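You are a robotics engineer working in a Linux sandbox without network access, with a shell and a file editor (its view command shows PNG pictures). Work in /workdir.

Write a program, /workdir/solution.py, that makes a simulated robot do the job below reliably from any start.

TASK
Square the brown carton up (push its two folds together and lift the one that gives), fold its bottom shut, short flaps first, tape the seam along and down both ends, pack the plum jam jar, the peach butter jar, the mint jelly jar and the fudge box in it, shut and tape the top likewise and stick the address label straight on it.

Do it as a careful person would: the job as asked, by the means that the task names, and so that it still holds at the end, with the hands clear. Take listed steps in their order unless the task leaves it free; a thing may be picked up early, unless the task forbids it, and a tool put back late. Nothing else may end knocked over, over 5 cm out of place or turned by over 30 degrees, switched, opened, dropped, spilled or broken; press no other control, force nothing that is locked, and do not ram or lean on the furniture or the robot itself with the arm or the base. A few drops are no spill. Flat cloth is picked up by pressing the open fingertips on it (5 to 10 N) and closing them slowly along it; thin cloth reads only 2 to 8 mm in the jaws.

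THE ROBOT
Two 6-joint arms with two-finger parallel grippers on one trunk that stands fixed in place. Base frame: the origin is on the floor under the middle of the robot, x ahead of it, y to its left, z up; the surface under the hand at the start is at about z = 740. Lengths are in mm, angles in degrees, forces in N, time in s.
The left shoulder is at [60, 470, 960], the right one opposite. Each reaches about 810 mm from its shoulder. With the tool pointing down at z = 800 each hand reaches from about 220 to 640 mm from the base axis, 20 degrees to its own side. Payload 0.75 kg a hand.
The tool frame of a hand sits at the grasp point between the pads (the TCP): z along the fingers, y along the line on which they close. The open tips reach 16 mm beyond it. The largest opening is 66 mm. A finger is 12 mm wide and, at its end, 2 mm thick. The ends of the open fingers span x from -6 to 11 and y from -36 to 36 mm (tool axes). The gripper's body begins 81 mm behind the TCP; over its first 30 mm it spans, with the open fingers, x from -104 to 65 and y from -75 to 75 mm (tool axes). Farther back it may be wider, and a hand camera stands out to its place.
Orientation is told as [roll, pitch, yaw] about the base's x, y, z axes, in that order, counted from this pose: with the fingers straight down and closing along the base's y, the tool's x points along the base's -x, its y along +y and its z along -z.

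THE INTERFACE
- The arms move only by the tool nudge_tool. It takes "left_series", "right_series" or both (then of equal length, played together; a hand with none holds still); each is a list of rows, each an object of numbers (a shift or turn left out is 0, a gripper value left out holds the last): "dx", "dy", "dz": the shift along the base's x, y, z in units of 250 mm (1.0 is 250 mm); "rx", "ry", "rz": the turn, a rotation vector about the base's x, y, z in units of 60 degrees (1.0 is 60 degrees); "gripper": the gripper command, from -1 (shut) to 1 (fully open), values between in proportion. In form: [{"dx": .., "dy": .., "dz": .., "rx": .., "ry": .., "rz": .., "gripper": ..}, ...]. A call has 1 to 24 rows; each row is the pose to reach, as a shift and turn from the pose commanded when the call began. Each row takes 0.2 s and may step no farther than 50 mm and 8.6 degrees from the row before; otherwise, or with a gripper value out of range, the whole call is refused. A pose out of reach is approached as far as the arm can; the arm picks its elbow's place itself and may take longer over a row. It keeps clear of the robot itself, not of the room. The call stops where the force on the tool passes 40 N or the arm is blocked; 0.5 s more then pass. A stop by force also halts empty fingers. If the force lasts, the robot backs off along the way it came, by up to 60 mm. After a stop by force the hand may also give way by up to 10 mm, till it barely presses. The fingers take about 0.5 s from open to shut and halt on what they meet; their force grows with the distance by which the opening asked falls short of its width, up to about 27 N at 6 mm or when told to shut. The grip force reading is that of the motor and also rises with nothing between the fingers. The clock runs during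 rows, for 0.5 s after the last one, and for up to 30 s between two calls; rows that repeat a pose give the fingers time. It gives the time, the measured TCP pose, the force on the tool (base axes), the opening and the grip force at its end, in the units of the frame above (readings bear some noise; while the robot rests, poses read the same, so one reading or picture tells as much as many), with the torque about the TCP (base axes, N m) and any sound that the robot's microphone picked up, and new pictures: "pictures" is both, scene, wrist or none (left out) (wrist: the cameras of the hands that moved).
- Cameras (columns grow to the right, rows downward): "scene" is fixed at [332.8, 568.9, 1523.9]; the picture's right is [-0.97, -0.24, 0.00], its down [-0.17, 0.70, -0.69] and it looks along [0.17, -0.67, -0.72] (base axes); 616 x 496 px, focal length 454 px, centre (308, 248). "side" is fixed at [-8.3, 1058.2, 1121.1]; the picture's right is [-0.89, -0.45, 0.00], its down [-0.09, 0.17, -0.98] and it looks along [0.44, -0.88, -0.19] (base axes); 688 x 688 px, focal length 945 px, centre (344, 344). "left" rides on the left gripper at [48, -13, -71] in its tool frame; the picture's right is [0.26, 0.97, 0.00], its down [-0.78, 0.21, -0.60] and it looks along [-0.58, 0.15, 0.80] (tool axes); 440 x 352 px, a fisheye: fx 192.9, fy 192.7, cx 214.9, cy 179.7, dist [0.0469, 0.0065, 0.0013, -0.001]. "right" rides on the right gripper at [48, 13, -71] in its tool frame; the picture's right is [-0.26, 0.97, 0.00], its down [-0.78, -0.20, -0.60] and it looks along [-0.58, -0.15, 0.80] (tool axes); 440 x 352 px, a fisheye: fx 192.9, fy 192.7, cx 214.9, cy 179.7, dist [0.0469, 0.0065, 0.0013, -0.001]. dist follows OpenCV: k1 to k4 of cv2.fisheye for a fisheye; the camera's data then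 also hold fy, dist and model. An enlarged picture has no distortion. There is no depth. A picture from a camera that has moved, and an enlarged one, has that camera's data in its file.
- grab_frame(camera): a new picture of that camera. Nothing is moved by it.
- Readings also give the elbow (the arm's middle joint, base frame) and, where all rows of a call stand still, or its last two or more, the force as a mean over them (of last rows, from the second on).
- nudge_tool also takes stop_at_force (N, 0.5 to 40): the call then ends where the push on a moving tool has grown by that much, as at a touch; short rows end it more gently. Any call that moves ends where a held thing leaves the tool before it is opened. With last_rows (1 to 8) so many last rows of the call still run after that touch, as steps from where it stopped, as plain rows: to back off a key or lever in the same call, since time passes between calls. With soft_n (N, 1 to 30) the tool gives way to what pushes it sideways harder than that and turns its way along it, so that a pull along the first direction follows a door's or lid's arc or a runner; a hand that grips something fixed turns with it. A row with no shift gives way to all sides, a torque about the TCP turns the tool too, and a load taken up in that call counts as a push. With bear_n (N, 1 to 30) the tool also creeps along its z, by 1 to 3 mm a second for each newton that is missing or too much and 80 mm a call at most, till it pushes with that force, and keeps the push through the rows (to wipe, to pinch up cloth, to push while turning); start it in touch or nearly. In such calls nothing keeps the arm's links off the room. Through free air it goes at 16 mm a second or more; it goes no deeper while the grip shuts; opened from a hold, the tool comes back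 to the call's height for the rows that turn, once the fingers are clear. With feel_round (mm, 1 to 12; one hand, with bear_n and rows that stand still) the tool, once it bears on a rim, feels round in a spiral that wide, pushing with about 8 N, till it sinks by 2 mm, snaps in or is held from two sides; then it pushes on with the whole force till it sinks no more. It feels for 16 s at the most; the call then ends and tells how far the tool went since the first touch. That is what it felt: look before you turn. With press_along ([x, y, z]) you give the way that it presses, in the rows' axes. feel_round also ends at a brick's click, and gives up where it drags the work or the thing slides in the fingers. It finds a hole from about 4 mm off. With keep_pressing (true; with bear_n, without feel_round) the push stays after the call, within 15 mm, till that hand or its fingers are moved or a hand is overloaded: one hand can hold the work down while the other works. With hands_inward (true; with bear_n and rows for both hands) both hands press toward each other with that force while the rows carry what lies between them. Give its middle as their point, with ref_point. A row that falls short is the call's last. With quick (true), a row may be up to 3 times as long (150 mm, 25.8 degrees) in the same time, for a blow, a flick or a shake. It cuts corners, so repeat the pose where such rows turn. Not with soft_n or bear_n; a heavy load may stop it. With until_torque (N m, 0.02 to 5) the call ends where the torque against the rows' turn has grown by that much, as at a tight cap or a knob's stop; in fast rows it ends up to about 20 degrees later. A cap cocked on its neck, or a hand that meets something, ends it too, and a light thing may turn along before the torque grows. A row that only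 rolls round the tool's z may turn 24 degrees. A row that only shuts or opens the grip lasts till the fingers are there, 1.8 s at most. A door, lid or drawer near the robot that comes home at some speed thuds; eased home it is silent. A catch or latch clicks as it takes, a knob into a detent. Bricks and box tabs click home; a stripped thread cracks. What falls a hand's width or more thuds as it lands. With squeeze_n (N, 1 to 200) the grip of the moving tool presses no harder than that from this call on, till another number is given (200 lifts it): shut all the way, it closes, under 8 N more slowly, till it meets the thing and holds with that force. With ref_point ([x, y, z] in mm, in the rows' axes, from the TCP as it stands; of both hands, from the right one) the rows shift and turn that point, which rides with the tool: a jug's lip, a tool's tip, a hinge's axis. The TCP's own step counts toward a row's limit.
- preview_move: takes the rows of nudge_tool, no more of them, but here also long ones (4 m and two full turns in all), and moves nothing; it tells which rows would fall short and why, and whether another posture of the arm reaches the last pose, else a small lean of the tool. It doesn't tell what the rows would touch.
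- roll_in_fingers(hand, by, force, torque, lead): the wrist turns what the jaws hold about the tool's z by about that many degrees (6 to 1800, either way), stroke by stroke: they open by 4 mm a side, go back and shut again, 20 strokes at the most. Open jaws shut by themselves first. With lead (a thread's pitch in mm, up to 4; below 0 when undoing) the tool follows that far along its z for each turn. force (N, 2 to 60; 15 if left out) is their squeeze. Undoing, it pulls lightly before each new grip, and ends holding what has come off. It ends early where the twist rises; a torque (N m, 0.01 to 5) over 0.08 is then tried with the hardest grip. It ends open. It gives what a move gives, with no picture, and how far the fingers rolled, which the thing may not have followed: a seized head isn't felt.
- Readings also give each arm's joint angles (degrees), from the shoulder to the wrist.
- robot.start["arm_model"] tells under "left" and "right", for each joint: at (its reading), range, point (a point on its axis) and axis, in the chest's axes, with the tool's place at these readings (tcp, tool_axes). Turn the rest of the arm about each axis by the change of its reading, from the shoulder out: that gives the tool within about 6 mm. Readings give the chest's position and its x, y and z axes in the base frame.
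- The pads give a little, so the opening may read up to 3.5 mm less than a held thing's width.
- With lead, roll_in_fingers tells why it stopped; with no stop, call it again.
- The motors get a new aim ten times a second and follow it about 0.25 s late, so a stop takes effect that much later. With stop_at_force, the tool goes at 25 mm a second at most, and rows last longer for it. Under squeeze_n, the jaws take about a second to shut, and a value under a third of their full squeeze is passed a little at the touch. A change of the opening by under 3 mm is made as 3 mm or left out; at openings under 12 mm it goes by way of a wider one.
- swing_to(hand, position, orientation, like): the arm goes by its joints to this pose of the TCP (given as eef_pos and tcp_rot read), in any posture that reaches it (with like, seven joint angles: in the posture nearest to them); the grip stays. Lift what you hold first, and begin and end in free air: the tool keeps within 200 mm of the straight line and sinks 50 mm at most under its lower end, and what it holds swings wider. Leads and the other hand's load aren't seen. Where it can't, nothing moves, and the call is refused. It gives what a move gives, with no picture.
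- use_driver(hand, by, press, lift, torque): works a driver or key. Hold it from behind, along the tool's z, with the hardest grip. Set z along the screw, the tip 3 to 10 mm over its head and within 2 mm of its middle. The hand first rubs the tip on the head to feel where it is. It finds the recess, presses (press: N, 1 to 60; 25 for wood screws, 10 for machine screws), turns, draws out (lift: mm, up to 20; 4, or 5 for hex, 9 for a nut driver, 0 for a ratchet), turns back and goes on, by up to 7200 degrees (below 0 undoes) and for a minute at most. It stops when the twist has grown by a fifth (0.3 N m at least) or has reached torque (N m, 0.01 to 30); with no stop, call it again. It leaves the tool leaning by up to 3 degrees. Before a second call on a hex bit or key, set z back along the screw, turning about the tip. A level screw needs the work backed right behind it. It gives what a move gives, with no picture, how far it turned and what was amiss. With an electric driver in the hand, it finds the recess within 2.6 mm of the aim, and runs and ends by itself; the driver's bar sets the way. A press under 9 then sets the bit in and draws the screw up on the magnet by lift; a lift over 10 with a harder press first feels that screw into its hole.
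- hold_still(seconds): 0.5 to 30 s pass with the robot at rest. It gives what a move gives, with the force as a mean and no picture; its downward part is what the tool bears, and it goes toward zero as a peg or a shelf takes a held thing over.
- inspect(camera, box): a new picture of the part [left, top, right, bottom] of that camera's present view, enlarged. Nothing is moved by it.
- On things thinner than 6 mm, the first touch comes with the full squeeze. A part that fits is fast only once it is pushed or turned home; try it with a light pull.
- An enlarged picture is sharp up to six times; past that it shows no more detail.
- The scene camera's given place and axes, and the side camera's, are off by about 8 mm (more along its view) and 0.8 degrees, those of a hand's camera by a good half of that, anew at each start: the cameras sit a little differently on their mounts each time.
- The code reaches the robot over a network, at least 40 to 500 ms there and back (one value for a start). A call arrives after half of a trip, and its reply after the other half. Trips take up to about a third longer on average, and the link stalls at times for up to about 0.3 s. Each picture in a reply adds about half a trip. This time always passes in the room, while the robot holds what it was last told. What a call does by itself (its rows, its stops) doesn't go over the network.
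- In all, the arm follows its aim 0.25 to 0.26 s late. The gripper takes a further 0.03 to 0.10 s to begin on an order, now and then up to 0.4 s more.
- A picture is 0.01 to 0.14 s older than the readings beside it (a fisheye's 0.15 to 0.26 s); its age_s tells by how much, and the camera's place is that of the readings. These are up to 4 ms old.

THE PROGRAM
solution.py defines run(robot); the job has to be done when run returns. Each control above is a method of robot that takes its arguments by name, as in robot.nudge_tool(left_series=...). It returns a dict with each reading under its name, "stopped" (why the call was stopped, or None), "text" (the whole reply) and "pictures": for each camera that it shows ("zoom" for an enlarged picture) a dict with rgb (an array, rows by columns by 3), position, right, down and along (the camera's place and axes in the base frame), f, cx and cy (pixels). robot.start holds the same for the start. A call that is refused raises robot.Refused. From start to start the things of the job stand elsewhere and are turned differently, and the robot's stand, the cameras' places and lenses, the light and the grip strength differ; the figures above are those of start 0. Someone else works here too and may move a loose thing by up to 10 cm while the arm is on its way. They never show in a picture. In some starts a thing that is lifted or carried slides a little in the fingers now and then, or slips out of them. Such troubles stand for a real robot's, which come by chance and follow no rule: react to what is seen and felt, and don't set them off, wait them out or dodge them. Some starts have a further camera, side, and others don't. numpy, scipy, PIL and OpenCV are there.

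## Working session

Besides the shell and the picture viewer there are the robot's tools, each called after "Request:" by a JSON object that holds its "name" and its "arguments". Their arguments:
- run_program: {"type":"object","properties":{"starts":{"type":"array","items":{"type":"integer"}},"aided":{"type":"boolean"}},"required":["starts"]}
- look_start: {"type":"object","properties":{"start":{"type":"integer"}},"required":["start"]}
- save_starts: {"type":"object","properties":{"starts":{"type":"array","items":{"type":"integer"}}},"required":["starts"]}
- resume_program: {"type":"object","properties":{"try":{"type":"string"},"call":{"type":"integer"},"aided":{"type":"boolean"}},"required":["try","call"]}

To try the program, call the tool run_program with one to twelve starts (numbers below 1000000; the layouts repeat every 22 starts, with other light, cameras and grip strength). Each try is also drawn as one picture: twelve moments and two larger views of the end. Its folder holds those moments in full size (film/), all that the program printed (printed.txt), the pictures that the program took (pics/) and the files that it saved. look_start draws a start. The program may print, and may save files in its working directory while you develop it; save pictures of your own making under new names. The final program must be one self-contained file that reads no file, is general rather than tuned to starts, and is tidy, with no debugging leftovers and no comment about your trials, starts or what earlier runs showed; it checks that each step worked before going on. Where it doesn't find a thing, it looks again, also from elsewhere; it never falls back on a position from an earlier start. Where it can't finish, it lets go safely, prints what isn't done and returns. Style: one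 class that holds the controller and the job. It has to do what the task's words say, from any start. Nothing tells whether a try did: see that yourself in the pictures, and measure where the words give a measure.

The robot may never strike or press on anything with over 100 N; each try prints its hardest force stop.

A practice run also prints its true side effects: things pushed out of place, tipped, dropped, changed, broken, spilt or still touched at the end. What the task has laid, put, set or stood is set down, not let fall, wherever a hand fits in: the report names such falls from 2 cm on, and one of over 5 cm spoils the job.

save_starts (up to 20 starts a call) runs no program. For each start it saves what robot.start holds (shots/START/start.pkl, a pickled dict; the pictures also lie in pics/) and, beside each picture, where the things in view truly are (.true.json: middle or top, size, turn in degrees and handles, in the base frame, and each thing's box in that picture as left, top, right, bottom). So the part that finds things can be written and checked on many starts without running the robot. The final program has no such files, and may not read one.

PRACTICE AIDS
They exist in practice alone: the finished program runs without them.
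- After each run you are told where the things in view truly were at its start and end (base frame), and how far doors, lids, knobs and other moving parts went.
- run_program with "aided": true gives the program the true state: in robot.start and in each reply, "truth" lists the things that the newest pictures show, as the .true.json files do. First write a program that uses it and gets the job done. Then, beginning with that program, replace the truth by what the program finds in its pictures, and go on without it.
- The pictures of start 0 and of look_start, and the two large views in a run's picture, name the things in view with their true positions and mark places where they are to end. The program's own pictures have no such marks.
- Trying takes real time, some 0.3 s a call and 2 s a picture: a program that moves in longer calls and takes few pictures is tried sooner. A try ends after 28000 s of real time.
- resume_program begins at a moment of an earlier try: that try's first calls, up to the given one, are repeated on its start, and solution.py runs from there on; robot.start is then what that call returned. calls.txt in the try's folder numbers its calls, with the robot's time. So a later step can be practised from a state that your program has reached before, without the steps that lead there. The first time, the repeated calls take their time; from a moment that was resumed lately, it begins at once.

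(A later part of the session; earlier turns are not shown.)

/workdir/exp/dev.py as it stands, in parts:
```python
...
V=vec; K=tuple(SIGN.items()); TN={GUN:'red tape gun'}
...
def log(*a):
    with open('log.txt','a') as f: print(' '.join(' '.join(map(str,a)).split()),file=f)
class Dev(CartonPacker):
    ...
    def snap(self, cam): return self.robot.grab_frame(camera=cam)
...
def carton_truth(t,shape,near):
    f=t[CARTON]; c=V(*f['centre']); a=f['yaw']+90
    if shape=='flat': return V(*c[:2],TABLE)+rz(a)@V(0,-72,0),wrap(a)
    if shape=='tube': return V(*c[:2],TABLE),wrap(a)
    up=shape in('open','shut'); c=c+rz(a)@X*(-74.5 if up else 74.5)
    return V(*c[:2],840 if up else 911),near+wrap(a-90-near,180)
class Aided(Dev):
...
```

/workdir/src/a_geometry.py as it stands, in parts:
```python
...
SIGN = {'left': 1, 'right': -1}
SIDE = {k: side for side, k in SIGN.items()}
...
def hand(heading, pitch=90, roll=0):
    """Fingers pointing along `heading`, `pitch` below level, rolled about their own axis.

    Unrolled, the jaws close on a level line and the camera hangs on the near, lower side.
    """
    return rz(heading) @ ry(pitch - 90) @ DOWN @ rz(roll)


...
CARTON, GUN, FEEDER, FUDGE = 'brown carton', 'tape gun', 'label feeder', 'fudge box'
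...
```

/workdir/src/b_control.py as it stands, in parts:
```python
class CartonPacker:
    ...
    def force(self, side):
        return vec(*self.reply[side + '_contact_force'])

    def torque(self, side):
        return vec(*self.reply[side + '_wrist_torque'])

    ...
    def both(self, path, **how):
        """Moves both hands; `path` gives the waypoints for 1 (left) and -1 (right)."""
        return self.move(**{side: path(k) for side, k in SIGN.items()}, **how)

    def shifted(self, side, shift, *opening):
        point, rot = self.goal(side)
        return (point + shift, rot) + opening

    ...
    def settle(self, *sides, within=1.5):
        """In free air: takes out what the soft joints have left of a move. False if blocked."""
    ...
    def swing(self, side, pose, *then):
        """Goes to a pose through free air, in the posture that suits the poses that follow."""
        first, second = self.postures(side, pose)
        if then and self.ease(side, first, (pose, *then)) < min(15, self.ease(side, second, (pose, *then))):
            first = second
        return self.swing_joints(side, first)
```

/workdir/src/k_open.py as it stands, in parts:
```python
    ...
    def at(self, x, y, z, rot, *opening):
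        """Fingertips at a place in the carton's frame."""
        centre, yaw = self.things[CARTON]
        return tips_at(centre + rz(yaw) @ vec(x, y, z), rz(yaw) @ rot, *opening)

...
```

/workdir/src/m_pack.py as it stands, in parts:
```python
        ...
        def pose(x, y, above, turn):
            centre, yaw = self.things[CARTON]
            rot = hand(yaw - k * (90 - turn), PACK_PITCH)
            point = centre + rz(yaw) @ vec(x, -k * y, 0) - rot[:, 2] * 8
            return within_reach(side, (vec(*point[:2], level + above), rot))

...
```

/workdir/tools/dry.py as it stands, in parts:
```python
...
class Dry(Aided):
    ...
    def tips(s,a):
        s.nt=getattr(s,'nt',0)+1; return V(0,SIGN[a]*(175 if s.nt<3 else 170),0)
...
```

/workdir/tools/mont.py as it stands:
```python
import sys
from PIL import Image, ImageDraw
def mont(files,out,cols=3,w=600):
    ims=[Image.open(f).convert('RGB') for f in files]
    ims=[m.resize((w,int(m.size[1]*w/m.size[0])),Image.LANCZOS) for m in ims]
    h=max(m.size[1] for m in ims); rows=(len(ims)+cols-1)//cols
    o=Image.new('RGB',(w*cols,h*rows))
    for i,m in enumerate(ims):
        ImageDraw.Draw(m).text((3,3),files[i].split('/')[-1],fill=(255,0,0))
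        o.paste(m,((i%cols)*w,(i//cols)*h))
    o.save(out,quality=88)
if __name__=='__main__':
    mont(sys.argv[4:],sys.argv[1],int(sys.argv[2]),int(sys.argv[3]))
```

```bash
cd /workdir && cat exp/dev.py mk lg pv exp/s2.py exp/e23.py tools/sub.py tools/env.py tools/data.py
```

```text
import pickle, base64, json, time, zlib, traceback
np.set_printoptions(precision=1, suppress=True, linewidth=170)
V=vec; K=tuple(SIGN.items()); TN={GUN:'red tape gun'}
class Tap:
    def __init__(s,r,b): s.r,s.b=r,b
    def __getattr__(s,n):
        f=getattr(s.r,n)
        if n in('start','Refused'): return f
        def g(**k):
            o=f(**k)
            if o.get('pictures'): s.b.note(o)
            return o
        return g
def log(*a):
    with open('log.txt','a') as f: print(' '.join(' '.join(map(str,a)).split()),file=f)
class Dev(CartonPacker):
    SPY=('open','bottom','flip','top')
    SKIP=('robot','reply','truth','fresh','views','saved')
    def __init__(self, robot):
        if 'left_eef_pos' not in robot.start: robot.start.update(robot.hold_still(seconds=.5))
        self.truth={}; self.fresh={}; self.saved=[]; self.step=''
        super().__init__(Tap(robot,self)); self.note(robot.start)
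        if ST: self.__dict__.update(pickle.loads(zlib.decompress(base64.b64decode(ST))))
    def state(self, tag):
        d={k:v for k,v in self.__dict__.items() if k not in self.SKIP}
        with open('state.txt','a') as f: f.write(json.dumps([tag,self.reply['time'],base64.b64encode(zlib.compress(pickle.dumps(d))).decode()])+'\n')
    def note(self, r):
        t=r.get('truth') or []
        if isinstance(t,dict): t=t['things']
        self.fresh={x['name']:x for x in t}; self.truth.update(self.fresh)
    def look(self,side):
        v=super().look(side); self.saved.append(dict(v,truth=dict(self.fresh),step=self.step,time=self.reply['time'],other=self.joints('left' if side=='right' else 'right'),things=dict(self.things),by=traceback.extract_stack()[-2].name)); return v
    def plan_rows(self, paths, speed, turn):
        for s in paths:
            m=max(reach(s,*w[:2]) for w in paths[s])
            if m>604: log('  ! far',s,round(m))
        rows=super().plan_rows(paths,speed,turn)
        for s in paths:
            q=min((r[s][0] for r in rows),key=joint_room)
            if joint_room(q)<1: log('  ! limit',s,q)
            if min(abs(r[s][0][4]) for r in rows)<8: log('  ! singular',s)
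        return rows
    def extra(self):
        x=[l[:110] for l in self.reply['text'].split('\n') if l and not l.startswith(('left_','right_','time','chest')) and 'joints allow' not in l and 'stops so far' not in l]
        if x: log('  !',[f.name+':%d'%f.lineno for f in traceback.extract_stack() if f.name not in('go','move','both','shift','grip','extra','swing','swing_joints','run_steps')][-1],x)
    def move(self,*a,**k):
        ok=super().move(*a,**k); self.extra(); return ok
    def swing_joints(self,*a):
        ok=super().swing_joints(*a)
        if not ok: self.extra()
        return ok
    def trace(self, *tag):
        if self.SPY and self.step in self.SPY and not str(tag[0]).startswith(('!','room','floor','dragged')):
            self.zoom('scene',V(*self.things[CARTON][0][:2],830),260); t=self.fresh
            if CARTON in t: c,a=carton_truth(t,self.shape,self.things[CARTON][1]); tag+=('C',c[:2].round(),a,'t%g'%t[CARTON]['tilt'])
            if self.step=='open': tag+=tuple('w%.0f'%(180-x['now'] if 'back' in n else x['now']) for n,x in t.items() if n.endswith('wall'))[:1]
        log(*tag,*['| %s e%s F%s o%.0f'%(s[0],np.round(self.pose(s)[0]-self.goal(s)[0]).astype(int),np.round(self.force(s)).astype(int),self.opening(s)) for s in SIGN])
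    def snap(self, cam): return self.robot.grab_frame(camera=cam)
    def zoom(self, cam, p, half):
        c=self.cams.get(cam)
        if not c: return
        d=np.asarray(p,float)-c['position']; z=d@c['along']
        u=c['cx']+c['f']*(d@c['right'])/z; v=c['cy']+c['f']*(d@c['down'])/z; h=c['f']*half/z; H,W=2*c['cy'],2*c['cx']; hw=h*W/H
        return self.robot.inspect(camera=cam,box=[int(max(0,u-hw)),int(max(0,v-h)),int(min(W,u+hw)),int(min(H,v+h))])
    def angles(self,t): return ' '.join('%s=%g'%(''.join(w[0] for w in n.split()[2:]),x['now']) for n,x in sorted(t.items()) if 'now' in x)
    def run_steps(self,first=None,last=None):
        if not ST: self.cams={c:{k:v for k,v in p.items() if k!='rgb'} for c,p in self.robot.start['pictures'].items() if c in('scene','side')}
        st=self.steps(); names=[n for n,_ in st]
        try:
            for n,f in st[names.index(first or names[0]):names.index(last or names[-1])+1]:
                self.step=n; log('==',n,round(self.reply['time'])); f(); self.state(n)
            print('through',n,round(self.reply['time']))
        except Exception as e:
            print('FAILED in',self.step,repr(e)[:120]); log('FAILED',repr(e)[:150],[f.name+':%d'%f.lineno for f in traceback.extract_tb(e.__traceback__)][1:6]); self.snap('scene'); self.snap('left'); self.snap('right')
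        finally: pickle.dump(dict(views=self.saved,errors=self.errors),open('views.pkl','wb'))
def carton_truth(t,shape,near):
    f=t[CARTON]; c=V(*f['centre']); a=f['yaw']+90
    if shape=='flat': return V(*c[:2],TABLE)+rz(a)@V(0,-72,0),wrap(a)
    if shape=='tube': return V(*c[:2],TABLE),wrap(a)
    up=shape in('open','shut'); c=c+rz(a)@X*(-74.5 if up else 74.5)
    return V(*c[:2],840 if up else 911),near+wrap(a-90-near,180)
class Aided(Dev):
    def is_bare(self,spot): return True
    def take(self,t,n):
        x=t.get(TN.get(n,n))
        if x: self.things[n]=V(*x['centre']),x['yaw']
        return x
    def find_all(self,views):
        for n in ITEMS+(GUN,FEEDER,LABEL): self.take(self.truth,n)
        self.things[CARTON]=carton_truth(self.truth,'flat',0)
    def still_there(self,n,side):
        old=self.things[n][0]; self.look(side)
        if not self.take(self.fresh,n): self.snap('scene'); self.take(self.fresh,n)
        d=np.linalg.norm((self.things[n][0]-old)[:2])
        if d>12: log('MOVED',n,old,self.things[n][0])
        return d<12
    def find_carton(self,shape,*sides):
        n=len(self.saved); self.watch(*(sides or SIGN)); t={}
        for v in self.saved[n:]: t.update(v['truth']); v['shape']=shape
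        for cam in self.cams:
            if CARTON not in t: self.snap(cam); t={**self.fresh,**t}
        if CARTON not in t: log('! no truth'); self.shape=shape; return self.things[CARTON]
        for v in self.saved[n:]: v['all']=t
        self.shape=shape; self.things[CARTON]=carton_truth(t,shape,self.things[CARTON][1])
        for m in ITEMS:
            if m in self.things: self.take(t,m)
        c,a=self.things[CARTON]; log('C',shape,c,a,'tilt',t[CARTON]['tilt'],self.angles(t),*[m[:4]+str(np.round(rz(-a)@(V(*t[m]['centre'])-c)).astype(int))+str(t[m]['tilt'] or '') for m in ITEMS+(LABEL,) if m in t and np.linalg.norm(V(*t[m]['centre'])-c)<130])
        w=[x['now'] if 'left' in m or 'right' in m else 180-x['now'] for m,x in t.items() if m.endswith('wall')]
        self.skew=90-np.mean(w)
        if shape=='tube' and abs(self.skew)>30: raise Unfinished('not squared')
        if shape!='flat' and shape!='tube' and abs(t[CARTON]['tilt']-90)>12: raise Unfinished('tilted')
        return self.things[CARTON]
    def measure_gun(b):
        p,R=b.pose('right'); G=R@b.gun_grip[1].T; c=p+G@(V(150,0,0)-b.gun_grip[0]); b.look('right'); g=gun_truth(b.fresh,G)
        for cam in b.cams:
            if not g: b.zoom(cam,c,130); g=gun_truth(b.fresh,G)
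        gr=g[1].T@(p-g[0]); a=to_rotvec(g[1].T@R@RG.T); log('  grip',gr,a); b.saved[-1]['gun']=g
        b.gun_grip=V(gr[0],0,gr[2]),ry(a[1])@RG
    def tape_report(b,l):
        W=rz(b.things[CARTON][1]); log(l,'t%.2f'%(b.torque('right')@W[:,1]),'e',np.round(W.T@(b.pose('right')[0]-b.goal('right')[0])),'F%.0f'%b.force('right')[2])
RG=rz(180)@DOWN
def gun_truth(t,G0):
    t=t.get('red tape gun')
    if not t or 'handles' not in t: return None
    H=V(*t['handles'][0]); d=V(*t['centre'])-H
    def f(x):
        G=Rotation.from_rotvec(x).as_matrix()@G0
        return np.r_[G@V(94.3,17.2,0)-d,(math.degrees(math.acos(G[2,2]))-t['tilt'])*1.5,x*.5]
    r=least_squares(f,V(.01,.01,.01)); return H,Rotation.from_rotvec(r.x).as_matrix()@G0
def chk(tag,s,poses,kg=0,n=6):
    ps=[poses[0][:2]]+[blend(a,b,(i+1)/n) for a,b in zip(poses,poses[1:]) for i in range(n)]; o=[]
    for q in inverse(s,*ps[0]):
        qs=[q]
        for p in ps[1:]: qs.append(min((x+360*np.round((qs[-1]-x)/360) for x in inverse(s,*p)),key=lambda x:np.abs(x-qs[-1]).sum()))
        o.append('room %d bend %d'%(min(map(joint_room,qs)),min(abs(q[4]) for q in qs)))
    print(tag,s,'reach %d load %.1f'%(max(reach(s,*p) for p in ps),max(shoulder_load(inverse(s,*p)[0],kg) for p in ps)),'| A',o[0],'| B',o[1])
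#!/bin/bash
# usage: ./mk CLASS [first [last [run start tag]]]   builds a dev solution.py; prints the call number to resume from
cd /workdir; cat src/[a-y]_*.py > solution.py
python3 - "$@" >> solution.py <<'P'
import json,sys,glob
a=sys.argv[1:]+['']*6; st=None
if a[3]:
    d='/workdir/runs/%03d_start%s'%(int(a[3]),a[4])
    tag,t,st=[x for x in map(json.loads,open(d+'/state.txt')) if str(x[0])==a[5]][-1]
    n=[l.split()[0] for l in open(d+'/calls.txt') if l.split()[0].isdigit() and float(l.split()[1])<=t+.051][-1]
    print('resume',d,n,file=sys.stderr)
print('\nST=',repr(st)); print(open('/workdir/exp/dev.py').read())
print(open(a[0]).read() if a[0].endswith('.py') else 'def run(robot): %s(robot).run_steps(%r,%r)'%tuple(a[:3]))
P
python3 -c "import ast;ast.parse(open('/workdir/solution.py').read())"
#!/bin/bash
# usage: ./lg run start [from-step [width]]
f=/workdir/runs/$(printf %03d $1)_start$2/log.txt
sed -n "/^== ${3:-}/,\$p" $f | grep -v '^File\|^\^\|^~\|^self\.' | sed 's/\[ /[/g; s/brown carton//g' | cut -c1-${4:-170}
#!/bin/bash
# usage: ./pv run cols width [first last]: montage of the run's pictures to view/a.jpg
d=$(ls -d runs/$(printf %03d $1)*); f=$(ls $d/pics/*.png | grep -v /000_ | sed -n "${4:-1},${5:-99}p")
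python3 tools/mont.py view/a.jpg $2 $3 $f
def run(robot):
    b=Aided(robot); first=True
    for pitch,roll,y in [(45,180,74),(45,180,68),(38,180,70),(30,180,70),(20,180,68),(45,0,66),(35,0,66),(25,0,66),(55,0,66)]:
        def wall(k,z,y=y): return b.at(0,k*y,z-911,hand(-k*90,pitch,roll),66)
        if first!=roll+5:
            if first is not True: b.both(lambda k:[b.shifted(SIDE[k],V(0,k*30,120))])
            for s,k in K: b.swing(s,wall(k,960,120)[:2])
        first=roll+5
        b.both(lambda k:[wall(k,850,100)]); b.settle(*SIGN); b.both(lambda k:[wall(k,850)],speed=30); z0=[b.tips(s)[2] for s in SIGN]
        b.both(lambda k:[wall(k,880)],speed=60); b.snap('scene'); t=b.fresh; z=np.mean([t[n]['centre'][2] for n in t if n.endswith('wall')])
        log(pitch,roll,y,'rise',V(*[b.tips(s)[2] for s in SIGN])-z0,'carton',round(z-860),'span',round(np.linalg.norm(b.tips('left')-b.tips('right'))),b.force('left').round(),b.force('right').round())
        b.both(lambda k:[wall(k,880-(z-860)-3),wall(k,880-(z-860),100)],speed=40); b.snap('scene')
        if CARTON in b.fresh: b.things[CARTON]=carton_truth(b.fresh,'inverted',-9)
C=V(445.5,3,911); AZ=-17; W=rz(AZ); GR=V(34,0,-8)
H=V(397,-290,769); G=rz(6)
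def roll(r,up=0,yaw=0):
    c,n=cos_sin(r); M=rz(yaw)@G@rx(r); return H+V(0,0,29*c+48*n-29+up)+M@GR,M@RG
def flip(k,c,az,a,tilt,y=76,r0=0,d=1):
    return tips_at(c+rz(az)@V(0,k*y,0),hand(az-k*90,tilt,r0+k*d*a))
def way(k,r0,d,sq=66):
    c0=C-V(0,0,65); c1=V(430,0,808); hi=V(435,0,935)
    return [flip(k,c0,AZ,0,20,110,r0,d),flip(k,c0,AZ,0,20,sq,r0,d),flip(k,hi,AZ,0,10,sq,r0,d)]+[flip(k,hi,AZ-a/30,a,10*abs(cos_sin(a)[0])**3,sq,r0,d) for a in range(15,181,15)]+[flip(k,c1+V(0,0,15),-23,180,25,sq,r0,d),flip(k,c1-V(0,0,4),-23,180,25,sq,r0,d)]
def run(robot):
    b=Dev(robot); b.swing('left',(V(380,330,1080),DOWN))
    b.go('right',roll(90,300,-25),roll(90,200,-25),roll(75,90,-10),roll(55,30),turn=20); b.settle('right'); b.go('right',*[roll(r) for r in (40,30,20,10)],turn=20,speed=40); b.show()
    b.grip('right',60); b.shift('right',-130*b.goal('right')[1][:,2]); b.snap('scene'); print(b.fresh['red tape gun']); b.state('back')
    ws={s:way(k,0,-1) for s,k in K}
    for s,k in K:
        p,R=ws[s][0]; b.swing(s,(p+V(0,0,80),R)); b.go(s,(p,R,66)); b.settle(s)
    def mv(i,j,**k): b.move(**{s:ws[s][i:j] for s in SIGN},**k); b.show(j); b.zoom('scene',V(440,0,870),220); b.joints_truth()
    mv(1,2,speed=30); mv(2,3,speed=60); mv(3,9); mv(9,15); mv(15,17,speed=50)
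    b.move(**{s:[b.shifted(s,rz(-23)@V(0,k*60,0)),b.shifted(s,rz(-23)@V(0,k*90,120))] for s,k in K}); b.zoom('scene',V(440,0,870),220); b.joints_truth(); b.state('up')
def sub(f,a,b):
    s=open('/workdir/'+(f if '/' in f else 'src/'+f)).read(); assert a in s,(f,a); open('/workdir/'+(f if '/' in f else 'src/'+f),'w').write(s.replace(a,b))
def cut(f,a,b,new):
    p='/workdir/'+(f if '/' in f else 'src/'+f); s=open(p).read(); i=s.index(a); j=s.index(b,i) if b else len(s); open(p,'w').write(s[:i]+new+s[j:])
import glob
exec(''.join(open(f).read() for f in sorted(glob.glob('/workdir/src/[a-y]_*.py')))+'\nST=None\n'+open('/workdir/exp/dev.py').read())
import sys; sys.path.insert(0,'/workdir/tools')
exec(open('/workdir/tools/tcal.py').read().split("if __name__")[0]); from summ import truth as shot_truth
from PIL import Image
def run_views(run,s):
    d=pickle.load(open('/workdir/runs/%03d_start%d/views.pkl'%(run,s),'rb')); b=offline(); b.errors=d['errors']; return b,[b.place_camera(v) for v in d['views']]
def tours():
    E=pickle.load(open('/workdir/data/errors.pkl','rb'))
    for n in (2,3,14):
        b=offline(); b.errors=E[n]; vs,t=tour(b,n); yield n,b,vs,{**shot_truth(n),**t}
    for f in sorted(glob.glob('/workdir/runs/*/views.pkl')):
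        r,s=f.split('/')[3].split('_start'); b,vs=run_views(int(r),int(s)); vs=[v for v in vs if v['by']=='survey'][:26]
        if vs and int(s) not in tours.seen:
            tours.seen.add(int(s)); t=dict(shot_truth(int(s)%22)) if int(s)<22 else {}
            for v in vs: t.update(v['truth'])
            yield int(s),b,vs,t
tours.seen={2,3,14}
def sheet(ims,cols,path='/workdir/view/a.jpg'):
    h,w=ims[0].shape[:2]; M=np.zeros((h*((len(ims)-1)//cols+1),w*cols,3),'u1')
    for i,m in enumerate(ims): M[i//cols*h:][:h,i%cols*w:][:,:w]=m if m.ndim==3 else m[...,None]
    Image.fromarray(M).save(path,quality=88)
```

```bash
cd /workdir && cat runs/072_start2/log.txt | cut -c1-200; cat runs/071_start2/log.txt | cut -c1-220; cat runs/072_start2/printed.txt | tail -30; ls runs/072_start2 runs/072_start2/pics runs/071_start2/pics; ls runs/054*; cat runs/054*/printed.txt | cut -c1-250 | head -50
```

```text
45 180 74 rise [26.8 29. ] carton 2 span 166 [ 1. 9. -3.] [ -2. -10. -3.]
45 180 68 rise [27.3 28.3] carton 2 span 166 [ 2. 14. -3.] [ -3. -13. -3.]
38 180 70 rise [26.1 28.8] carton 2 span 164 [ 1. 12. -3.] [ -3. -12. -2.]
30 180 70 rise [24.8 30.4] carton 2 span 163 [ 1. 10. -2.] [ -3. -11. -3.]
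20 180 68 rise [26.5 29.1] carton 2 span 161 [ 8. 11. -2.] [ 0. -12. -4.]
45 0 66 rise [26.2 27.4] carton 1 span 157 [ 2. 12. -3.] [ -4. -12. -2.]
35 0 66 rise [24.9 28. ] carton 2 span 156 [ 2. 13. -2.] [ -3. -14. -3.]
25 0 66 rise [28.9 29.2] carton 1 span 155 [ 8. 10. -2.] [ -4. -13. -3.]
55 0 66 rise [25.5 28.3] carton 2 span 158 [ 2. 10. -2.] [ -3. -11. -3.]
== flip 390
squeezed C [431. -3.] -9.0 t90 | l e[11 16 -7] F[-2 18 1] o66 | r e[ 7 -13 -7] F[ -6 -19 1] o66
up C [432. -5.] -10.0 t93 | l e[ 13 17 -11] F[ 2 14 -5] o66 | r e[ 7 -12 -7] F[ -4 -15 -2] o66
0.08 C [434. -11.] -9.0 t90 | l e[ 1 -1 -1] F[ 4 -2 1] o66 | r e[1 0 0] F[ 4 3 -1] o66
0.17 C [434. -12.] -9.0 t90 | l e[ 2 -1 0] F[0 0 2] o66 | r e[1 2 6] F[0 1 6] o66
0.25 C [436. -9.] -9.0 t90 | l e[ 3 0 -1] F[0 0 1] o66 | r e[-1 5 14] F[-4 0 13] o66
0.33 C [442. -8.] -7.0 t90 | l e[3 1 0] F[0 3 3] o66 | r e[ 3 4 19] F[-5 -3 16] o64
0.42 C [447. -8.] -5.0 t90 | l e[4 2 1] F[0 2 3] o66 | r e[ 4 3 22] F[-4 -2 17] o64
0.5 C [453. -9.] -5.0 t90 | l e[4 3 1] F[-1 8 3] o66 | r e[ 4 3 22] F[-6 -5 18] o63
0.58 C [458. -11.] -5.0 t90 | l e[ 3 3 -3] F[ 4 2 -1] o66 | r e[ 1 4 24] F[-2 -2 12] o64
0.67 C [463. -13.] -5.0 t90 | l e[ 2 2 -6] F[ 4 0 -3] o66 | r e[-1 5 23] F[-2 0 11] o64
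0.75 C [468. -14.] -2.0 t89 | l e[ 2 1 -4] F[ 0 1 -3] o66 | r e[ 1 4 19] F[-3 -1 6] o65
0.83 C [471. -17.] -2.0 t88 | l e[ 1 0 -3] F[-1 1 -3] o66 | r e[ 0 4 13] F[-3 0 4] o65
0.92 C [471. -19.] -2.0 t87 | l e[ 2 1 -3] F[-1 1 -3] o66 | r e[3 1 5] F[ 0 -1 -1] o66
1.0 C [469. -26.] 0.0 t90 | l e[ 1 0 -3] F[ 1 1 -2] o66 | r e[1 0 0] F[ 0 -1 -2] o66
FAILED Bumped('stopped in row 2 (right hand): the force on the tool passed its limit at 40 N (the readings are from after the stop); the commanded pose is no ['flip:1094', 'move:1338', 'move:330', 'was_stopped:341']
runs/071_start2/pics:
303_zoom.json
303_zoom.png
305_zoom.json
305_zoom.png
307_zoom.json
307_zoom.png
309_zoom.json
309_zoom.png
311_zoom.json
311_zoom.png
313_zoom.json
313_zoom.png
315_zoom.json
315_zoom.png
317_zoom.json
317_zoom.png
319_zoom.json
319_zoom.png
321_zoom.json
321_zoom.png
323_zoom.json
323_zoom.png
325_zoom.json
325_zoom.png
327_zoom.json
327_zoom.png
330_zoom.json
330_zoom.png
333_scene.json
333_scene.png
334_left.json
334_left.png
335_right.json
335_right.png

runs/072_start2:
calls.txt
film
film.png
log.txt
pics
printed.txt
solution.py

runs/072_start2/pics:
305_scene.json
305_scene.png
307_scene.json
307_scene.png
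313_scene.json
313_scene.png
315_scene.json
315_scene.png
321_scene.json
321_scene.png
323_scene.json
323_scene.png
328_scene.json
328_scene.png
330_scene.json
330_scene.png
334_scene.json
334_scene.png
336_scene.json
336_scene.png
345_scene.json
345_scene.png
347_scene.json
347_scene.png
352_scene.json
352_scene.png
354_scene.json
354_scene.png
358_scene.json
358_scene.png
360_scene.json
360_scene.png
366_scene.json
366_scene.png
368_scene.json
368_scene.png
calls.txt
film
film.png
pics
printed.txt
solution.py
state.txt
l [ 382 329 1068] e[0 0 4] F[ 1 0 -1] o0.0 r [ 429 -283 770] e[-2 2 1] F[-5 -2 -1] o21.7
{'name': 'red tape gun', 'centre': [481.0, -263.0, 769.0], 'size': [307.0, 125.0, 58.0], 'yaw': 6.0, 'tilt': 0, 'foot_top_z': [740.0, 798.0], 'handles': [[389.0, -290.0, 769.0]]}
2 l [479 94 847] e[10 14 -5] F[-1 14 1] o65.8 r [425 -82 846] e[ 3 -8 -6] F[ -7 -15 2] o65.8
 C ([423.0, -66.0, 861.0], -18.0, 90) bbf=89.6 btf=1.1 bw=90.2 fbf=90.5 lbf=92.9 lw=89.8 rbf=93.3 rtf=-0 rw=89.8
3 l [469 93 926] e[ 10 15 -12] F[ 8 9 -4] o65.8 r [416 -85 935] e[ 5 -7 -3] F[ 0 -9 -2] o65.8
 C ([418.0, -70.0, 924.0], -17.0, 93) bbf=89.6 btf=0.8 bw=90.2 fbf=90.5 lbf=92.8 lw=89.8 rbf=93.3 rtf=-0 rw=89.8
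9 l [475 91 933] e[12 14 -2] F[ 0 10 1] o66.1 r [411 -83 933] e[ 4 -6 -2] F[-1 -7 0] o65.8
 C ([411.0, -67.0, 939.0], -110.0, 90) bbf=89.6 btf=0.8 bw=90.2 fbf=90.5 lbf=92.5 lw=89.8 rbf=92.5 rtf=-0 rw=89.8
15 l [478 92 925] e[ 11 17 -13] F[ 2 13 -3] o65.8 r [406 -82 937] e[ 3 -6 0] F[ -3 -11 -3] o65.8
 C ([420.0, -70.0, 944.0], 156.0, 97) bbf=89.5 btf=0.8 bw=90.2 fbf=90.5 ftf=1.3 lbf=92.3 lw=89.8 rbf=92.2 rw=89.8
  ! ['stops so far: 1, the hardest at 41 N', 'stopped in row 13 (right hand): the force on the tool passed its limit at 41 N (the readings are from after the stop); the commanded pose is now the m']
17 l [483 94 838] e[0 0 0] F[ 6 -1 0] o65.8 r [403 -80 826] e[0 0 0] F[ 1 2 -4] o65.8
 C ([415.0, -66.0, 791.0], 156.0, 90) bbf=89.7 btf=1.1 bw=90.2 fbf=90.4 ftf=1.3 lbf=91.6 ltf=-0.1 rbf=91.8 rtf=0.1 rw=89.8
  ! ['stops so far: 1, the hardest at 41 N']
 C ([415.0, -67.0, 790.0], 156.0, 90) bbf=89.7 btf=1.1 bw=90.2 fbf=90.4 ftf=1.3 ltf=-0.1 lw=89.8 rtf=0.1 rw=89.8
```

```bash
cd /workdir && python3 tools/mont.py view/a.jpg 4 440 runs/071_start2/pics/30[3579]_zoom.png runs/071_start2/pics/31[1359]_zoom.png && cat runs/071_start2/pics/305_zoom.json | head -30; ls runs/071_start2/pics/*.true* 2>/dev/null; cat runs/072_start2/calls.txt | sed -n 255,310p | cut -c1-200
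```

```text
{"position": [1204.2, 324.1, 1563.6], "right": [-0.4012, 0.916, 0.0], "down": [0.6185, 0.2709, -0.7376], "along": [-0.6756, -0.296, -0.6752], "f": 1066.8, "cx": 295.5, "cy": 276.8, "age_s": 0.044}255 387.7 s nudge_tool
256 388.8 s hold_still
257 388.9 s grab_frame
258 390.4 s hold_still
259 392.3 s swing_to
260 394.4 s swing_to
261 395.8 s nudge_tool
262 396.6 s nudge_tool
263 398.1 s nudge_tool
264 399.3 s nudge_tool
265 399.4 s grab_frame
266 401.0 s nudge_tool
267 401.1 s grab_frame
268 401.9 s nudge_tool
269 402.7 s nudge_tool
270 403.5 s nudge_tool
271 405.3 s nudge_tool
272 406.4 s nudge_tool
273 406.5 s grab_frame
274 408.4 s nudge_tool
275 408.5 s grab_frame
276 409.5 s nudge_tool
277 410.3 s nudge_tool
278 411.1 s nudge_tool
279 412.7 s nudge_tool
280 413.9 s nudge_tool
281 413.9 s grab_frame
282 415.6 s nudge_tool
283 415.6 s grab_frame
284 416.9 s nudge_tool
285 417.7 s nudge_tool
286 419.2 s nudge_tool
287 420.4 s nudge_tool
288 420.5 s grab_frame
289 422.1 s nudge_tool
290 422.2 s grab_frame
291 423.2 s nudge_tool
292 425.0 s nudge_tool
293 426.2 s nudge_tool
294 426.3 s grab_frame
295 428.1 s nudge_tool
296 428.2 s grab_frame
297 429.8 s nudge_tool
298 432.6 s swing_to
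299 435.2 s swing_to
300 436.6 s nudge_tool
301 437.4 s nudge_tool
302 438.2 s nudge_tool
303 440.0 s nudge_tool
304 441.2 s nudge_tool
305 441.3 s grab_frame
306 443.1 s nudge_tool
307 443.2 s grab_frame
308 444.2 s nudge_tool
309 445.1 s nudge_tool
310 446.9 s nudge_tool
```

View /workdir/view/a.jpg

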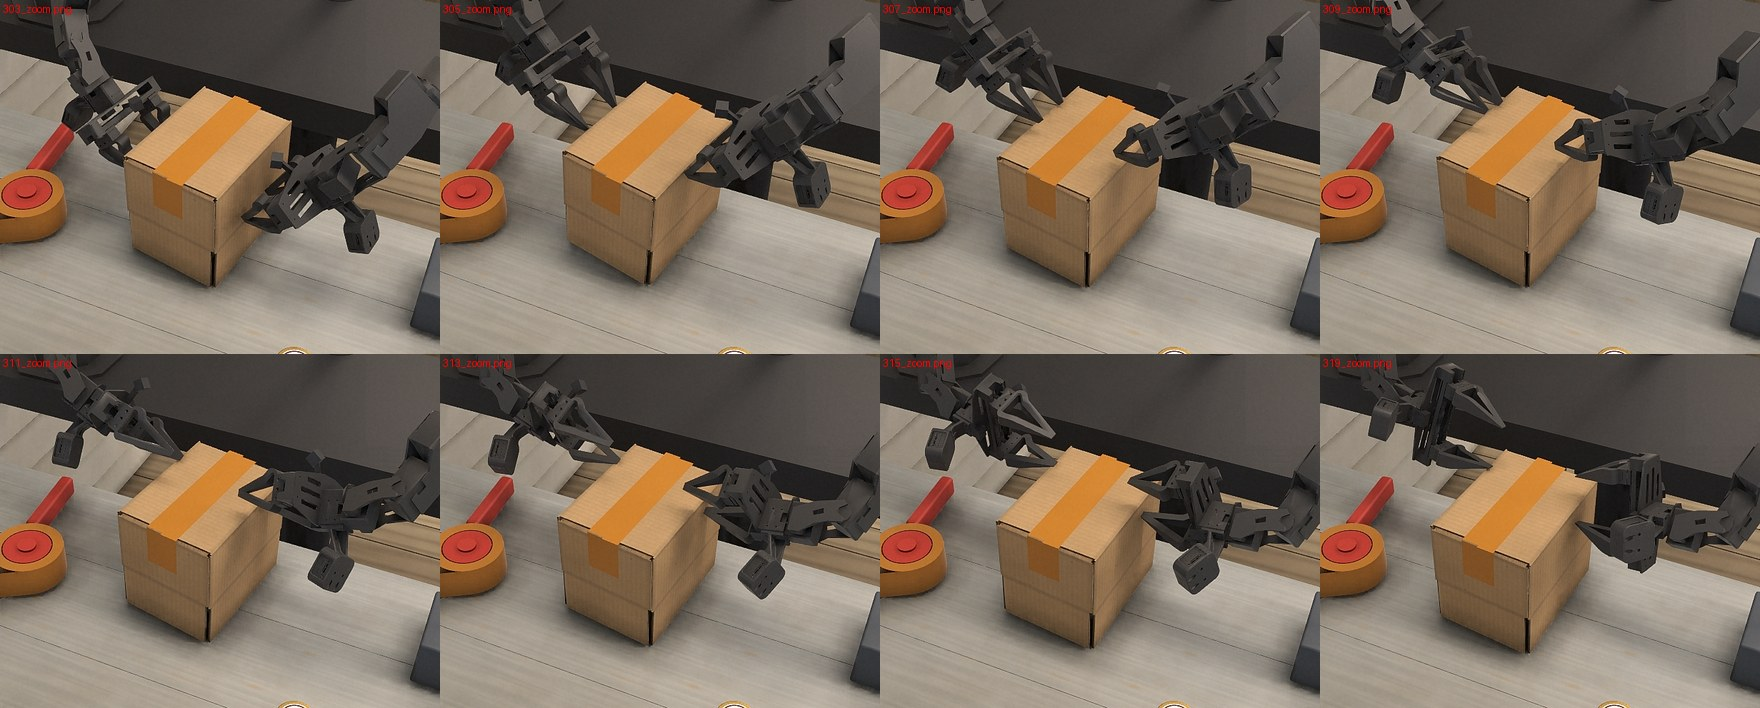

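```bash
cd /workdir && cat > exp/s3.py <<'E'
def run(robot):
    b=Aided(robot); first=True
    def cz():
        b.snap('scene'); t=b.fresh; return [t[n]['centre'][2] for n in sorted(t) if n.endswith('wall') or n==CARTON]
    for pitch,roll,y,op,speed in [(20,180,66,66,12),(20,180,50,66,12),(20,180,50,66,60),(8,180,60,66,30),(20,180,60,0,30),(20,180,60,40,30)]:
        def wall(k,z,y=y): return b.at(0,k*y,z-911,hand(-k*90,pitch,roll),op)
        if first:
            for s,k in K: b.swing(s,wall(k,960,120)[:2])
        first=False
        b.both(lambda k:[wall(k,850,100)]); b.settle(*SIGN); b.both(lambda k:[wall(k,850)],speed=30); z0=[b.tips(s)[2] for s in SIGN]
        log('--',pitch,roll,y,op,speed,b.force('left').round(),b.force('right').round())
        for z in (860,870,885):
            b.both(lambda k:[wall(k,z)],speed=speed); c=cz()
            log(z,'rise',V(*[b.tips(s)[2] for s in SIGN])-z0,'carton',c,'span',round(np.linalg.norm(b.tips('left')-b.tips('right'))),b.force('left').round(),b.force('right').round(),b.torque('left'))
        d=np.mean(c)-861
        b.both(lambda k:[wall(k,885-d-2),wall(k,885-d,100)],speed=40); b.snap('scene')
        if CARTON in b.fresh: b.things[CARTON]=carton_truth(b.fresh,'inverted',-9)
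E
./mk exp/s3.py x x 70 2 tape1
```

```text
resume /workdir/runs/070_start2 258
```

Request:
{"name": "resume_program", "arguments": {"try": "070_start2", "call": 258, "aided": true}}

```text
start 2: the program ran to its end; ended at 459 s after 71 calls; force stops 0; side effects: none; picture: runs/073_start2/film.png
truly, at the start (base frame, mm): brown carton middle [465.0, 82.0, 742.0], turned -90.0 degrees; plum jam jar middle [665.0, 209.0, 773.0], turned -21.0 degrees; brown carton inside top [423.0, 82.0, 816.0], turned -90.0 degrees; peach butter jar middle [664.0, 446.0, 773.0], turned -117.0 degrees; mint jelly jar middle [583.0, -393.0, 773.0], turned -55.0 degrees; fudge box middle [712.0, -365.0, 760.0], turned 94.0 degrees; address label middle [415.0, 380.0, 815.0], turned -90.0 degrees; brown carton left bottom flap middle [384.0, 110.0, 748.0], turned to 0.0 degrees (shut 90.0, open 0.0); label feeder middle [441.0, 380.0, 777.0], turned -90.0 degrees; brown carton left wall middle [465.0, 110.0, 748.0], turned to 2.0 degrees (shut 90.0, open 0.0); brown carton front bottom flap middle [380.0, 82.0, 742.0], turned to 0.0 degrees (shut 90.0, open 0.0); brown carton left top flap middle [546.0, 110.0, 748.0], turned to 0.0 degrees (shut 90.0, open 0.0); brown carton front top flap middle [550.0, 82.0, 742.0], turned to 0.0 degrees (shut 90.0, open 0.0); brown carton back bottom flap middle [380.0, -62.0, 751.0], turned to 0.0 degrees (shut 90.0, open 0.0); brown carton back wall middle [465.0, -62.0, 751.0], turned to 178.0 degrees (shut 90.0, open 0.0); brown carton right bottom flap middle [384.0, -90.0, 744.0], turned to -0.0 degrees (shut 90.0, open 0.0)
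truly, at the end (base frame, mm): brown carton middle [411.0, -81.0, 861.0], turned -14.0 degrees; plum jam jar middle [665.0, 209.0, 773.0], turned -21.0 degrees; brown carton inside top [428.0, -9.0, 904.0], turned -14.0 degrees; peach butter jar middle [664.0, 446.0, 773.0], turned -117.0 degrees; mint jelly jar middle [583.0, -393.0, 773.0], turned -55.0 degrees; fudge box middle [712.0, -365.0, 760.0], turned 94.0 degrees; address label middle [415.0, 380.0, 815.0], turned -90.0 degrees; brown carton back wall middle [450.0, 63.0, 861.0], turned to 91.8 degrees (shut 90.0, open 0.0); brown carton back bottom flap middle [442.0, 27.0, 910.0], turned to 90.1 degrees (shut 90.0, open 0.0); brown carton front bottom flap middle [419.0, -45.0, 910.0], turned to 90.2 degrees (shut 90.0, open 0.0); brown carton back top flap middle [450.0, 62.0, 776.0], turned to 0.8 degrees (shut 90.0, open 0.0); brown carton front top flap middle [411.0, -81.0, 776.0], turned to 0.1 degrees (shut 90.0, open 0.0); brown carton right bottom flap middle [494.0, -24.0, 906.0], turned to 89.9 degrees (shut 90.0, open 0.0); brown carton left bottom flap middle [367.0, 5.0, 906.0], turned to 89.9 degrees (shut 90.0, open 0.0); brown carton right wall middle [529.0, -33.0, 861.0], turned to 88.2 degrees (shut 90.0, open 0.0); brown carton left wall middle [332.0, 15.0, 861.0], turned to 88.2 degrees (shut 90.0, open 0.0)
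truly, parts that move: brown carton left bottom flap turns from 90 (shut) to 0 (open) degrees: 0 at the start, 0 to 90 on the way, 89.9 at the end; brown carton left wall turns from 90 (shut) to 0 (open) degrees: 2 at the start, 2 to 88.2 on the way, 88.2 at the end; brown carton front bottom flap turns from 90 (shut) to 0 (open) degrees: 0 at the start, 0 to 90.3 on the way, 90.2 at the end; brown carton left top flap turns from 90 (shut) to 0 (open) degrees: 0 at the start, -0.1 to 0 on the way, -0.1 at the end; brown carton front top flap turns from 90 (shut) to 0 (open) degrees: 0 at the start, -0.1 to 0.9 on the way, 0.1 at the end; brown carton back bottom flap turns from 90 (shut) to 0 (open) degrees: 0 at the start, 0 to 90.1 on the way, 90.1 at the end; brown carton back wall turns from 90 (shut) to 0 (open) degrees: 178 at the start, 91.8 to 178 on the way, 91.8 at the end; brown carton right bottom flap turns from 90 (shut) to 0 (open) degrees: -0 at the start, -0 to 90 on the way, 89.9 at the end
```

```bash
cd /workdir && cat runs/073_start2/log.txt | cut -c1-200
```

```text
-- 20 180 66 66 12 [-2. 20. 2.] [ -6. -20. 2.]
860 rise [6.9 9. ] carton [861.0, 861.0, 861.0, 861.0] span 161 [ 6. 14. -3.] [ 1. -15. -3.] [-0.1 0. -0.5]
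870 rise [16.7 19. ] carton [861.0, 861.0, 861.0, 861.0] span 160 [ 6. 15. -4.] [ 1. -16. -3.] [ 0. 0. -0.5]
885 rise [31.2 34.2] carton [861.0, 861.0, 861.0, 861.0] span 160 [ 6. 14. -2.] [ 2. -14. -4.] [-0. 0. -0.4]
-- 20 180 50 66 12 [ 2. 31. 2.] [ -9. -31. 3.]
860 rise [6.9 7.4] carton [861.0, 862.0, 862.0] span 162 [12. 26. -3.] [ -2. -25. -4.] [-0.1 0. -0.9]
870 rise [16.3 18.7] carton [861.0, 861.0, 861.0] span 162 [11. 24. -3.] [ -2. -26. -4.] [-0.1 -0. -0.9]
885 rise [31. 34.] carton [861.0, 861.0, 861.0, 861.0] span 162 [10. 27. -3.] [ -2. -24. -4.] [-0. -0. -0.8]
-- 20 180 50 66 60 [ 0. 31. 1.] [ -9. -30. 2.]
860 rise [7.2 7.2] carton [861.0, 861.0, 861.0] span 162 [12. 26. -3.] [ -2. -26. -3.] [-0. -0. -0.8]
870 rise [17.5 17.9] carton [861.0, 861.0, 861.0] span 162 [12. 25. -3.] [ -3. -26. -3.] [-0. 0. -0.8]
885 rise [32.6 34.5] carton [862.0, 861.0, 862.0, 862.0] span 162 [12. 26. -3.] [ -1. -25. -3.] [-0. -0. -0.8]
-- 8 180 60 66 30 [-3. 27. 5.] [-10. -27. 8.]
860 rise [1.4 2.2] carton [865.0, 862.0, 864.0, 863.0] span 158 [10. 19. -5.] [ 0. -18. -4.] [-0.2 -0. -0.7]
870 rise [11.4 12.8] carton [875.0, 872.0, 874.0, 873.0] span 158 [10. 18. -4.] [ 0. -18. -3.] [-0.2 -0. -0.7]
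885 rise [26.3 27.5] carton [890.0, 887.0, 888.0, 889.0] span 157 [10. 20. -5.] [ -2. -20. -3.] [-0.2 0. -0.8]
-- 20 180 60 0 30 [-1. 22. 2.] [ -8. -23. 2.]
860 rise [6.9 6.6] carton [861.0, 862.0, 862.0, 862.0] span 159 [10. 17. -3.] [ -1. -18. -4.] [-0. -0. 0.1]
870 rise [16.4 18. ] carton [861.0, 861.0, 861.0, 861.0] span 158 [10. 17. -3.] [ -1. -19. -3.] [-0. -0. 0.1]
885 rise [33.7 35.2] carton [861.0, 861.0, 861.0, 861.0] span 158 [ 9. 17. -2.] [ 0. -18. -3.] [-0.1 -0. 0.1]
-- 20 180 60 40 30 [-0. 23. 3.] [ -9. -23. 1.]
860 rise [5.8 8.2] carton [861.0, 861.0, 861.0, 861.0] span 160 [12. 17. -3.] [ -1. -19. -4.] [ 0. -0. -0.5]
870 rise [17.1 17.6] carton [861.0, 861.0, 861.0, 861.0] span 160 [ 9. 18. -3.] [ -3. -19. -3.] [-0. -0. -0.3]
885 rise [31.1 32.6] carton [861.0, 861.0, 861.0, 861.0] span 160 [10. 18. -3.] [ -3. -20. -4.] [-0. -0. -0.3]
```

```bash
cd /workdir && cat > exp/s3.py <<'E'
def run(robot):
    b=Aided(robot); first=None
    def cz():
        b.snap('scene'); t=b.fresh; return [t[n]['centre'][2] for n in sorted(t) if n.endswith('wall') or n==CARTON]
    for pitch,roll,y,op in [(17,180,64,66),(14,180,64,66),(11,180,64,66),(8,180,64,66),(2,180,64,66),(14,180,64,0),(8,180,64,0),(14,90,64,66),(25,90,64,0),(8,90,64,0),(21,0,64,66),(18,0,64,66),(15,0,64,66),(12,0,64,66),(6,0,64,66)]:
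        def wall(k,z,y=y): return b.at(0,k*y,z-911,hand(-k*90,pitch,180-k*(180-roll)),op)
        if first is None:
            for s,k in K: b.swing(s,wall(k,960,120)[:2])
        elif first!=roll:
            b.both(lambda k:[b.shifted(SIDE[k],V(0,k*10,80))]); b.both(lambda k:[wall(k,960,120)])
        first=roll
        b.both(lambda k:[wall(k,875,100)]); b.settle(*SIGN); b.both(lambda k:[wall(k,875)],speed=30); z0=[b.tips(s)[2] for s in SIGN]
        b.both(lambda k:[wall(k,893)],speed=30); c=cz(); d=np.mean(c)-861
        log(pitch,roll,op,'rise',V(*[b.tips(s)[2] for s in SIGN])-z0,'carton',round(d),'span',round(np.linalg.norm(b.tips('left')-b.tips('right'))),b.force('left').round(),b.force('right').round(),'pitch',V(*[-np.degrees(np.arcsin(b.pose(s)[1][2,2])) for s in SIGN]))
        b.both(lambda k:[wall(k,893-d-1),wall(k,893-d,100)],speed=40); b.snap('scene')
        if CARTON in b.fresh: b.things[CARTON]=carton_truth(b.fresh,'inverted',-9)
E
./mk exp/s3.py x x 70 2 tape1
```

```text
resume /workdir/runs/070_start2 258
```

Request:
{"name": "resume_program", "arguments": {"try": "070_start2", "call": 258, "aided": true}}

```text
start 2: the program ran to its end; ended at 527 s after 120 calls; force stops 0; side effects: none; picture: runs/074_start2/film.png
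truly, at the start (base frame, mm): brown carton middle [465.0, 82.0, 742.0], turned -90.0 degrees; plum jam jar middle [665.0, 209.0, 773.0], turned -21.0 degrees; brown carton inside top [423.0, 82.0, 816.0], turned -90.0 degrees; peach butter jar middle [664.0, 446.0, 773.0], turned -117.0 degrees; mint jelly jar middle [583.0, -393.0, 773.0], turned -55.0 degrees; fudge box middle [712.0, -365.0, 760.0], turned 94.0 degrees; address label middle [415.0, 380.0, 815.0], turned -90.0 degrees; brown carton left bottom flap middle [384.0, 110.0, 748.0], turned to 0.0 degrees (shut 90.0, open 0.0); label feeder middle [441.0, 380.0, 777.0], turned -90.0 degrees; brown carton left wall middle [465.0, 110.0, 748.0], turned to 2.0 degrees (shut 90.0, open 0.0); brown carton front bottom flap middle [380.0, 82.0, 742.0], turned to 0.0 degrees (shut 90.0, open 0.0); brown carton left top flap middle [546.0, 110.0, 748.0], turned to 0.0 degrees (shut 90.0, open 0.0); brown carton front top flap middle [550.0, 82.0, 742.0], turned to 0.0 degrees (shut 90.0, open 0.0); brown carton back bottom flap middle [380.0, -62.0, 751.0], turned to 0.0 degrees (shut 90.0, open 0.0); brown carton back wall middle [465.0, -62.0, 751.0], turned to 178.0 degrees (shut 90.0, open 0.0); brown carton right bottom flap middle [384.0, -90.0, 744.0], turned to -0.0 degrees (shut 90.0, open 0.0)
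truly, at the end (base frame, mm): brown carton middle [441.0, -150.0, 861.0], turned -16.0 degrees; plum jam jar middle [665.0, 209.0, 773.0], turned -21.0 degrees; brown carton inside top [462.0, -79.0, 904.0], turned -16.0 degrees; peach butter jar middle [664.0, 446.0, 773.0], turned -117.0 degrees; mint jelly jar middle [583.0, -393.0, 773.0], turned -55.0 degrees; fudge box middle [712.0, -365.0, 760.0], turned 94.0 degrees; address label middle [415.0, 380.0, 815.0], turned -90.0 degrees; brown carton back wall middle [487.0, -9.0, 861.0], turned to 91.8 degrees (shut 90.0, open 0.0); brown carton back bottom flap middle [476.0, -44.0, 910.0], turned to 90.0 degrees (shut 90.0, open 0.0); brown carton front bottom flap middle [451.0, -115.0, 910.0], turned to 90.2 degrees (shut 90.0, open 0.0); brown carton left bottom flap middle [401.0, -62.0, 906.0], turned to 89.8 degrees (shut 90.0, open 0.0); brown carton front top flap middle [441.0, -149.0, 776.0], turned to 1.6 degrees (shut 90.0, open 0.0); brown carton left wall middle [366.0, -51.0, 861.0], turned to 88.2 degrees (shut 90.0, open 0.0); red tape gun middle [493.0, -272.0, 769.0], turned 5.0 degrees; brown carton back top flap middle [487.0, -8.0, 776.0], turned to -1.4 degrees (shut 90.0, open 0.0); brown carton right bottom flap middle [526.0, -97.0, 906.0], turned to 89.8 degrees (shut 90.0, open 0.0)
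truly, parts that move: brown carton left bottom flap turns from 90 (shut) to 0 (open) degrees: 0 at the start, 0 to 90 on the way, 89.8 at the end; brown carton left wall turns from 90 (shut) to 0 (open) degrees: 2 at the start, 2 to 88.2 on the way, 88.2 at the end; brown carton front bottom flap turns from 90 (shut) to 0 (open) degrees: 0 at the start, 0 to 90.3 on the way, 90.2 at the end; brown carton left top flap turns from 90 (shut) to 0 (open) degrees: 0 at the start, -0.1 to 0 on the way, -0.1 at the end; brown carton front top flap turns from 90 (shut) to 0 (open) degrees: 0 at the start, -2.8 to 2 on the way, 1.6 at the end; brown carton back bottom flap turns from 90 (shut) to 0 (open) degrees: 0 at the start, 0 to 90.1 on the way, 90 at the end; brown carton back wall turns from 90 (shut) to 0 (open) degrees: 178 at the start, 91.8 to 178 on the way, 91.8 at the end; brown carton right bottom flap turns from 90 (shut) to 0 (open) degrees: -0 at the start, -0 to 90 on the way, 89.8 at the end
```

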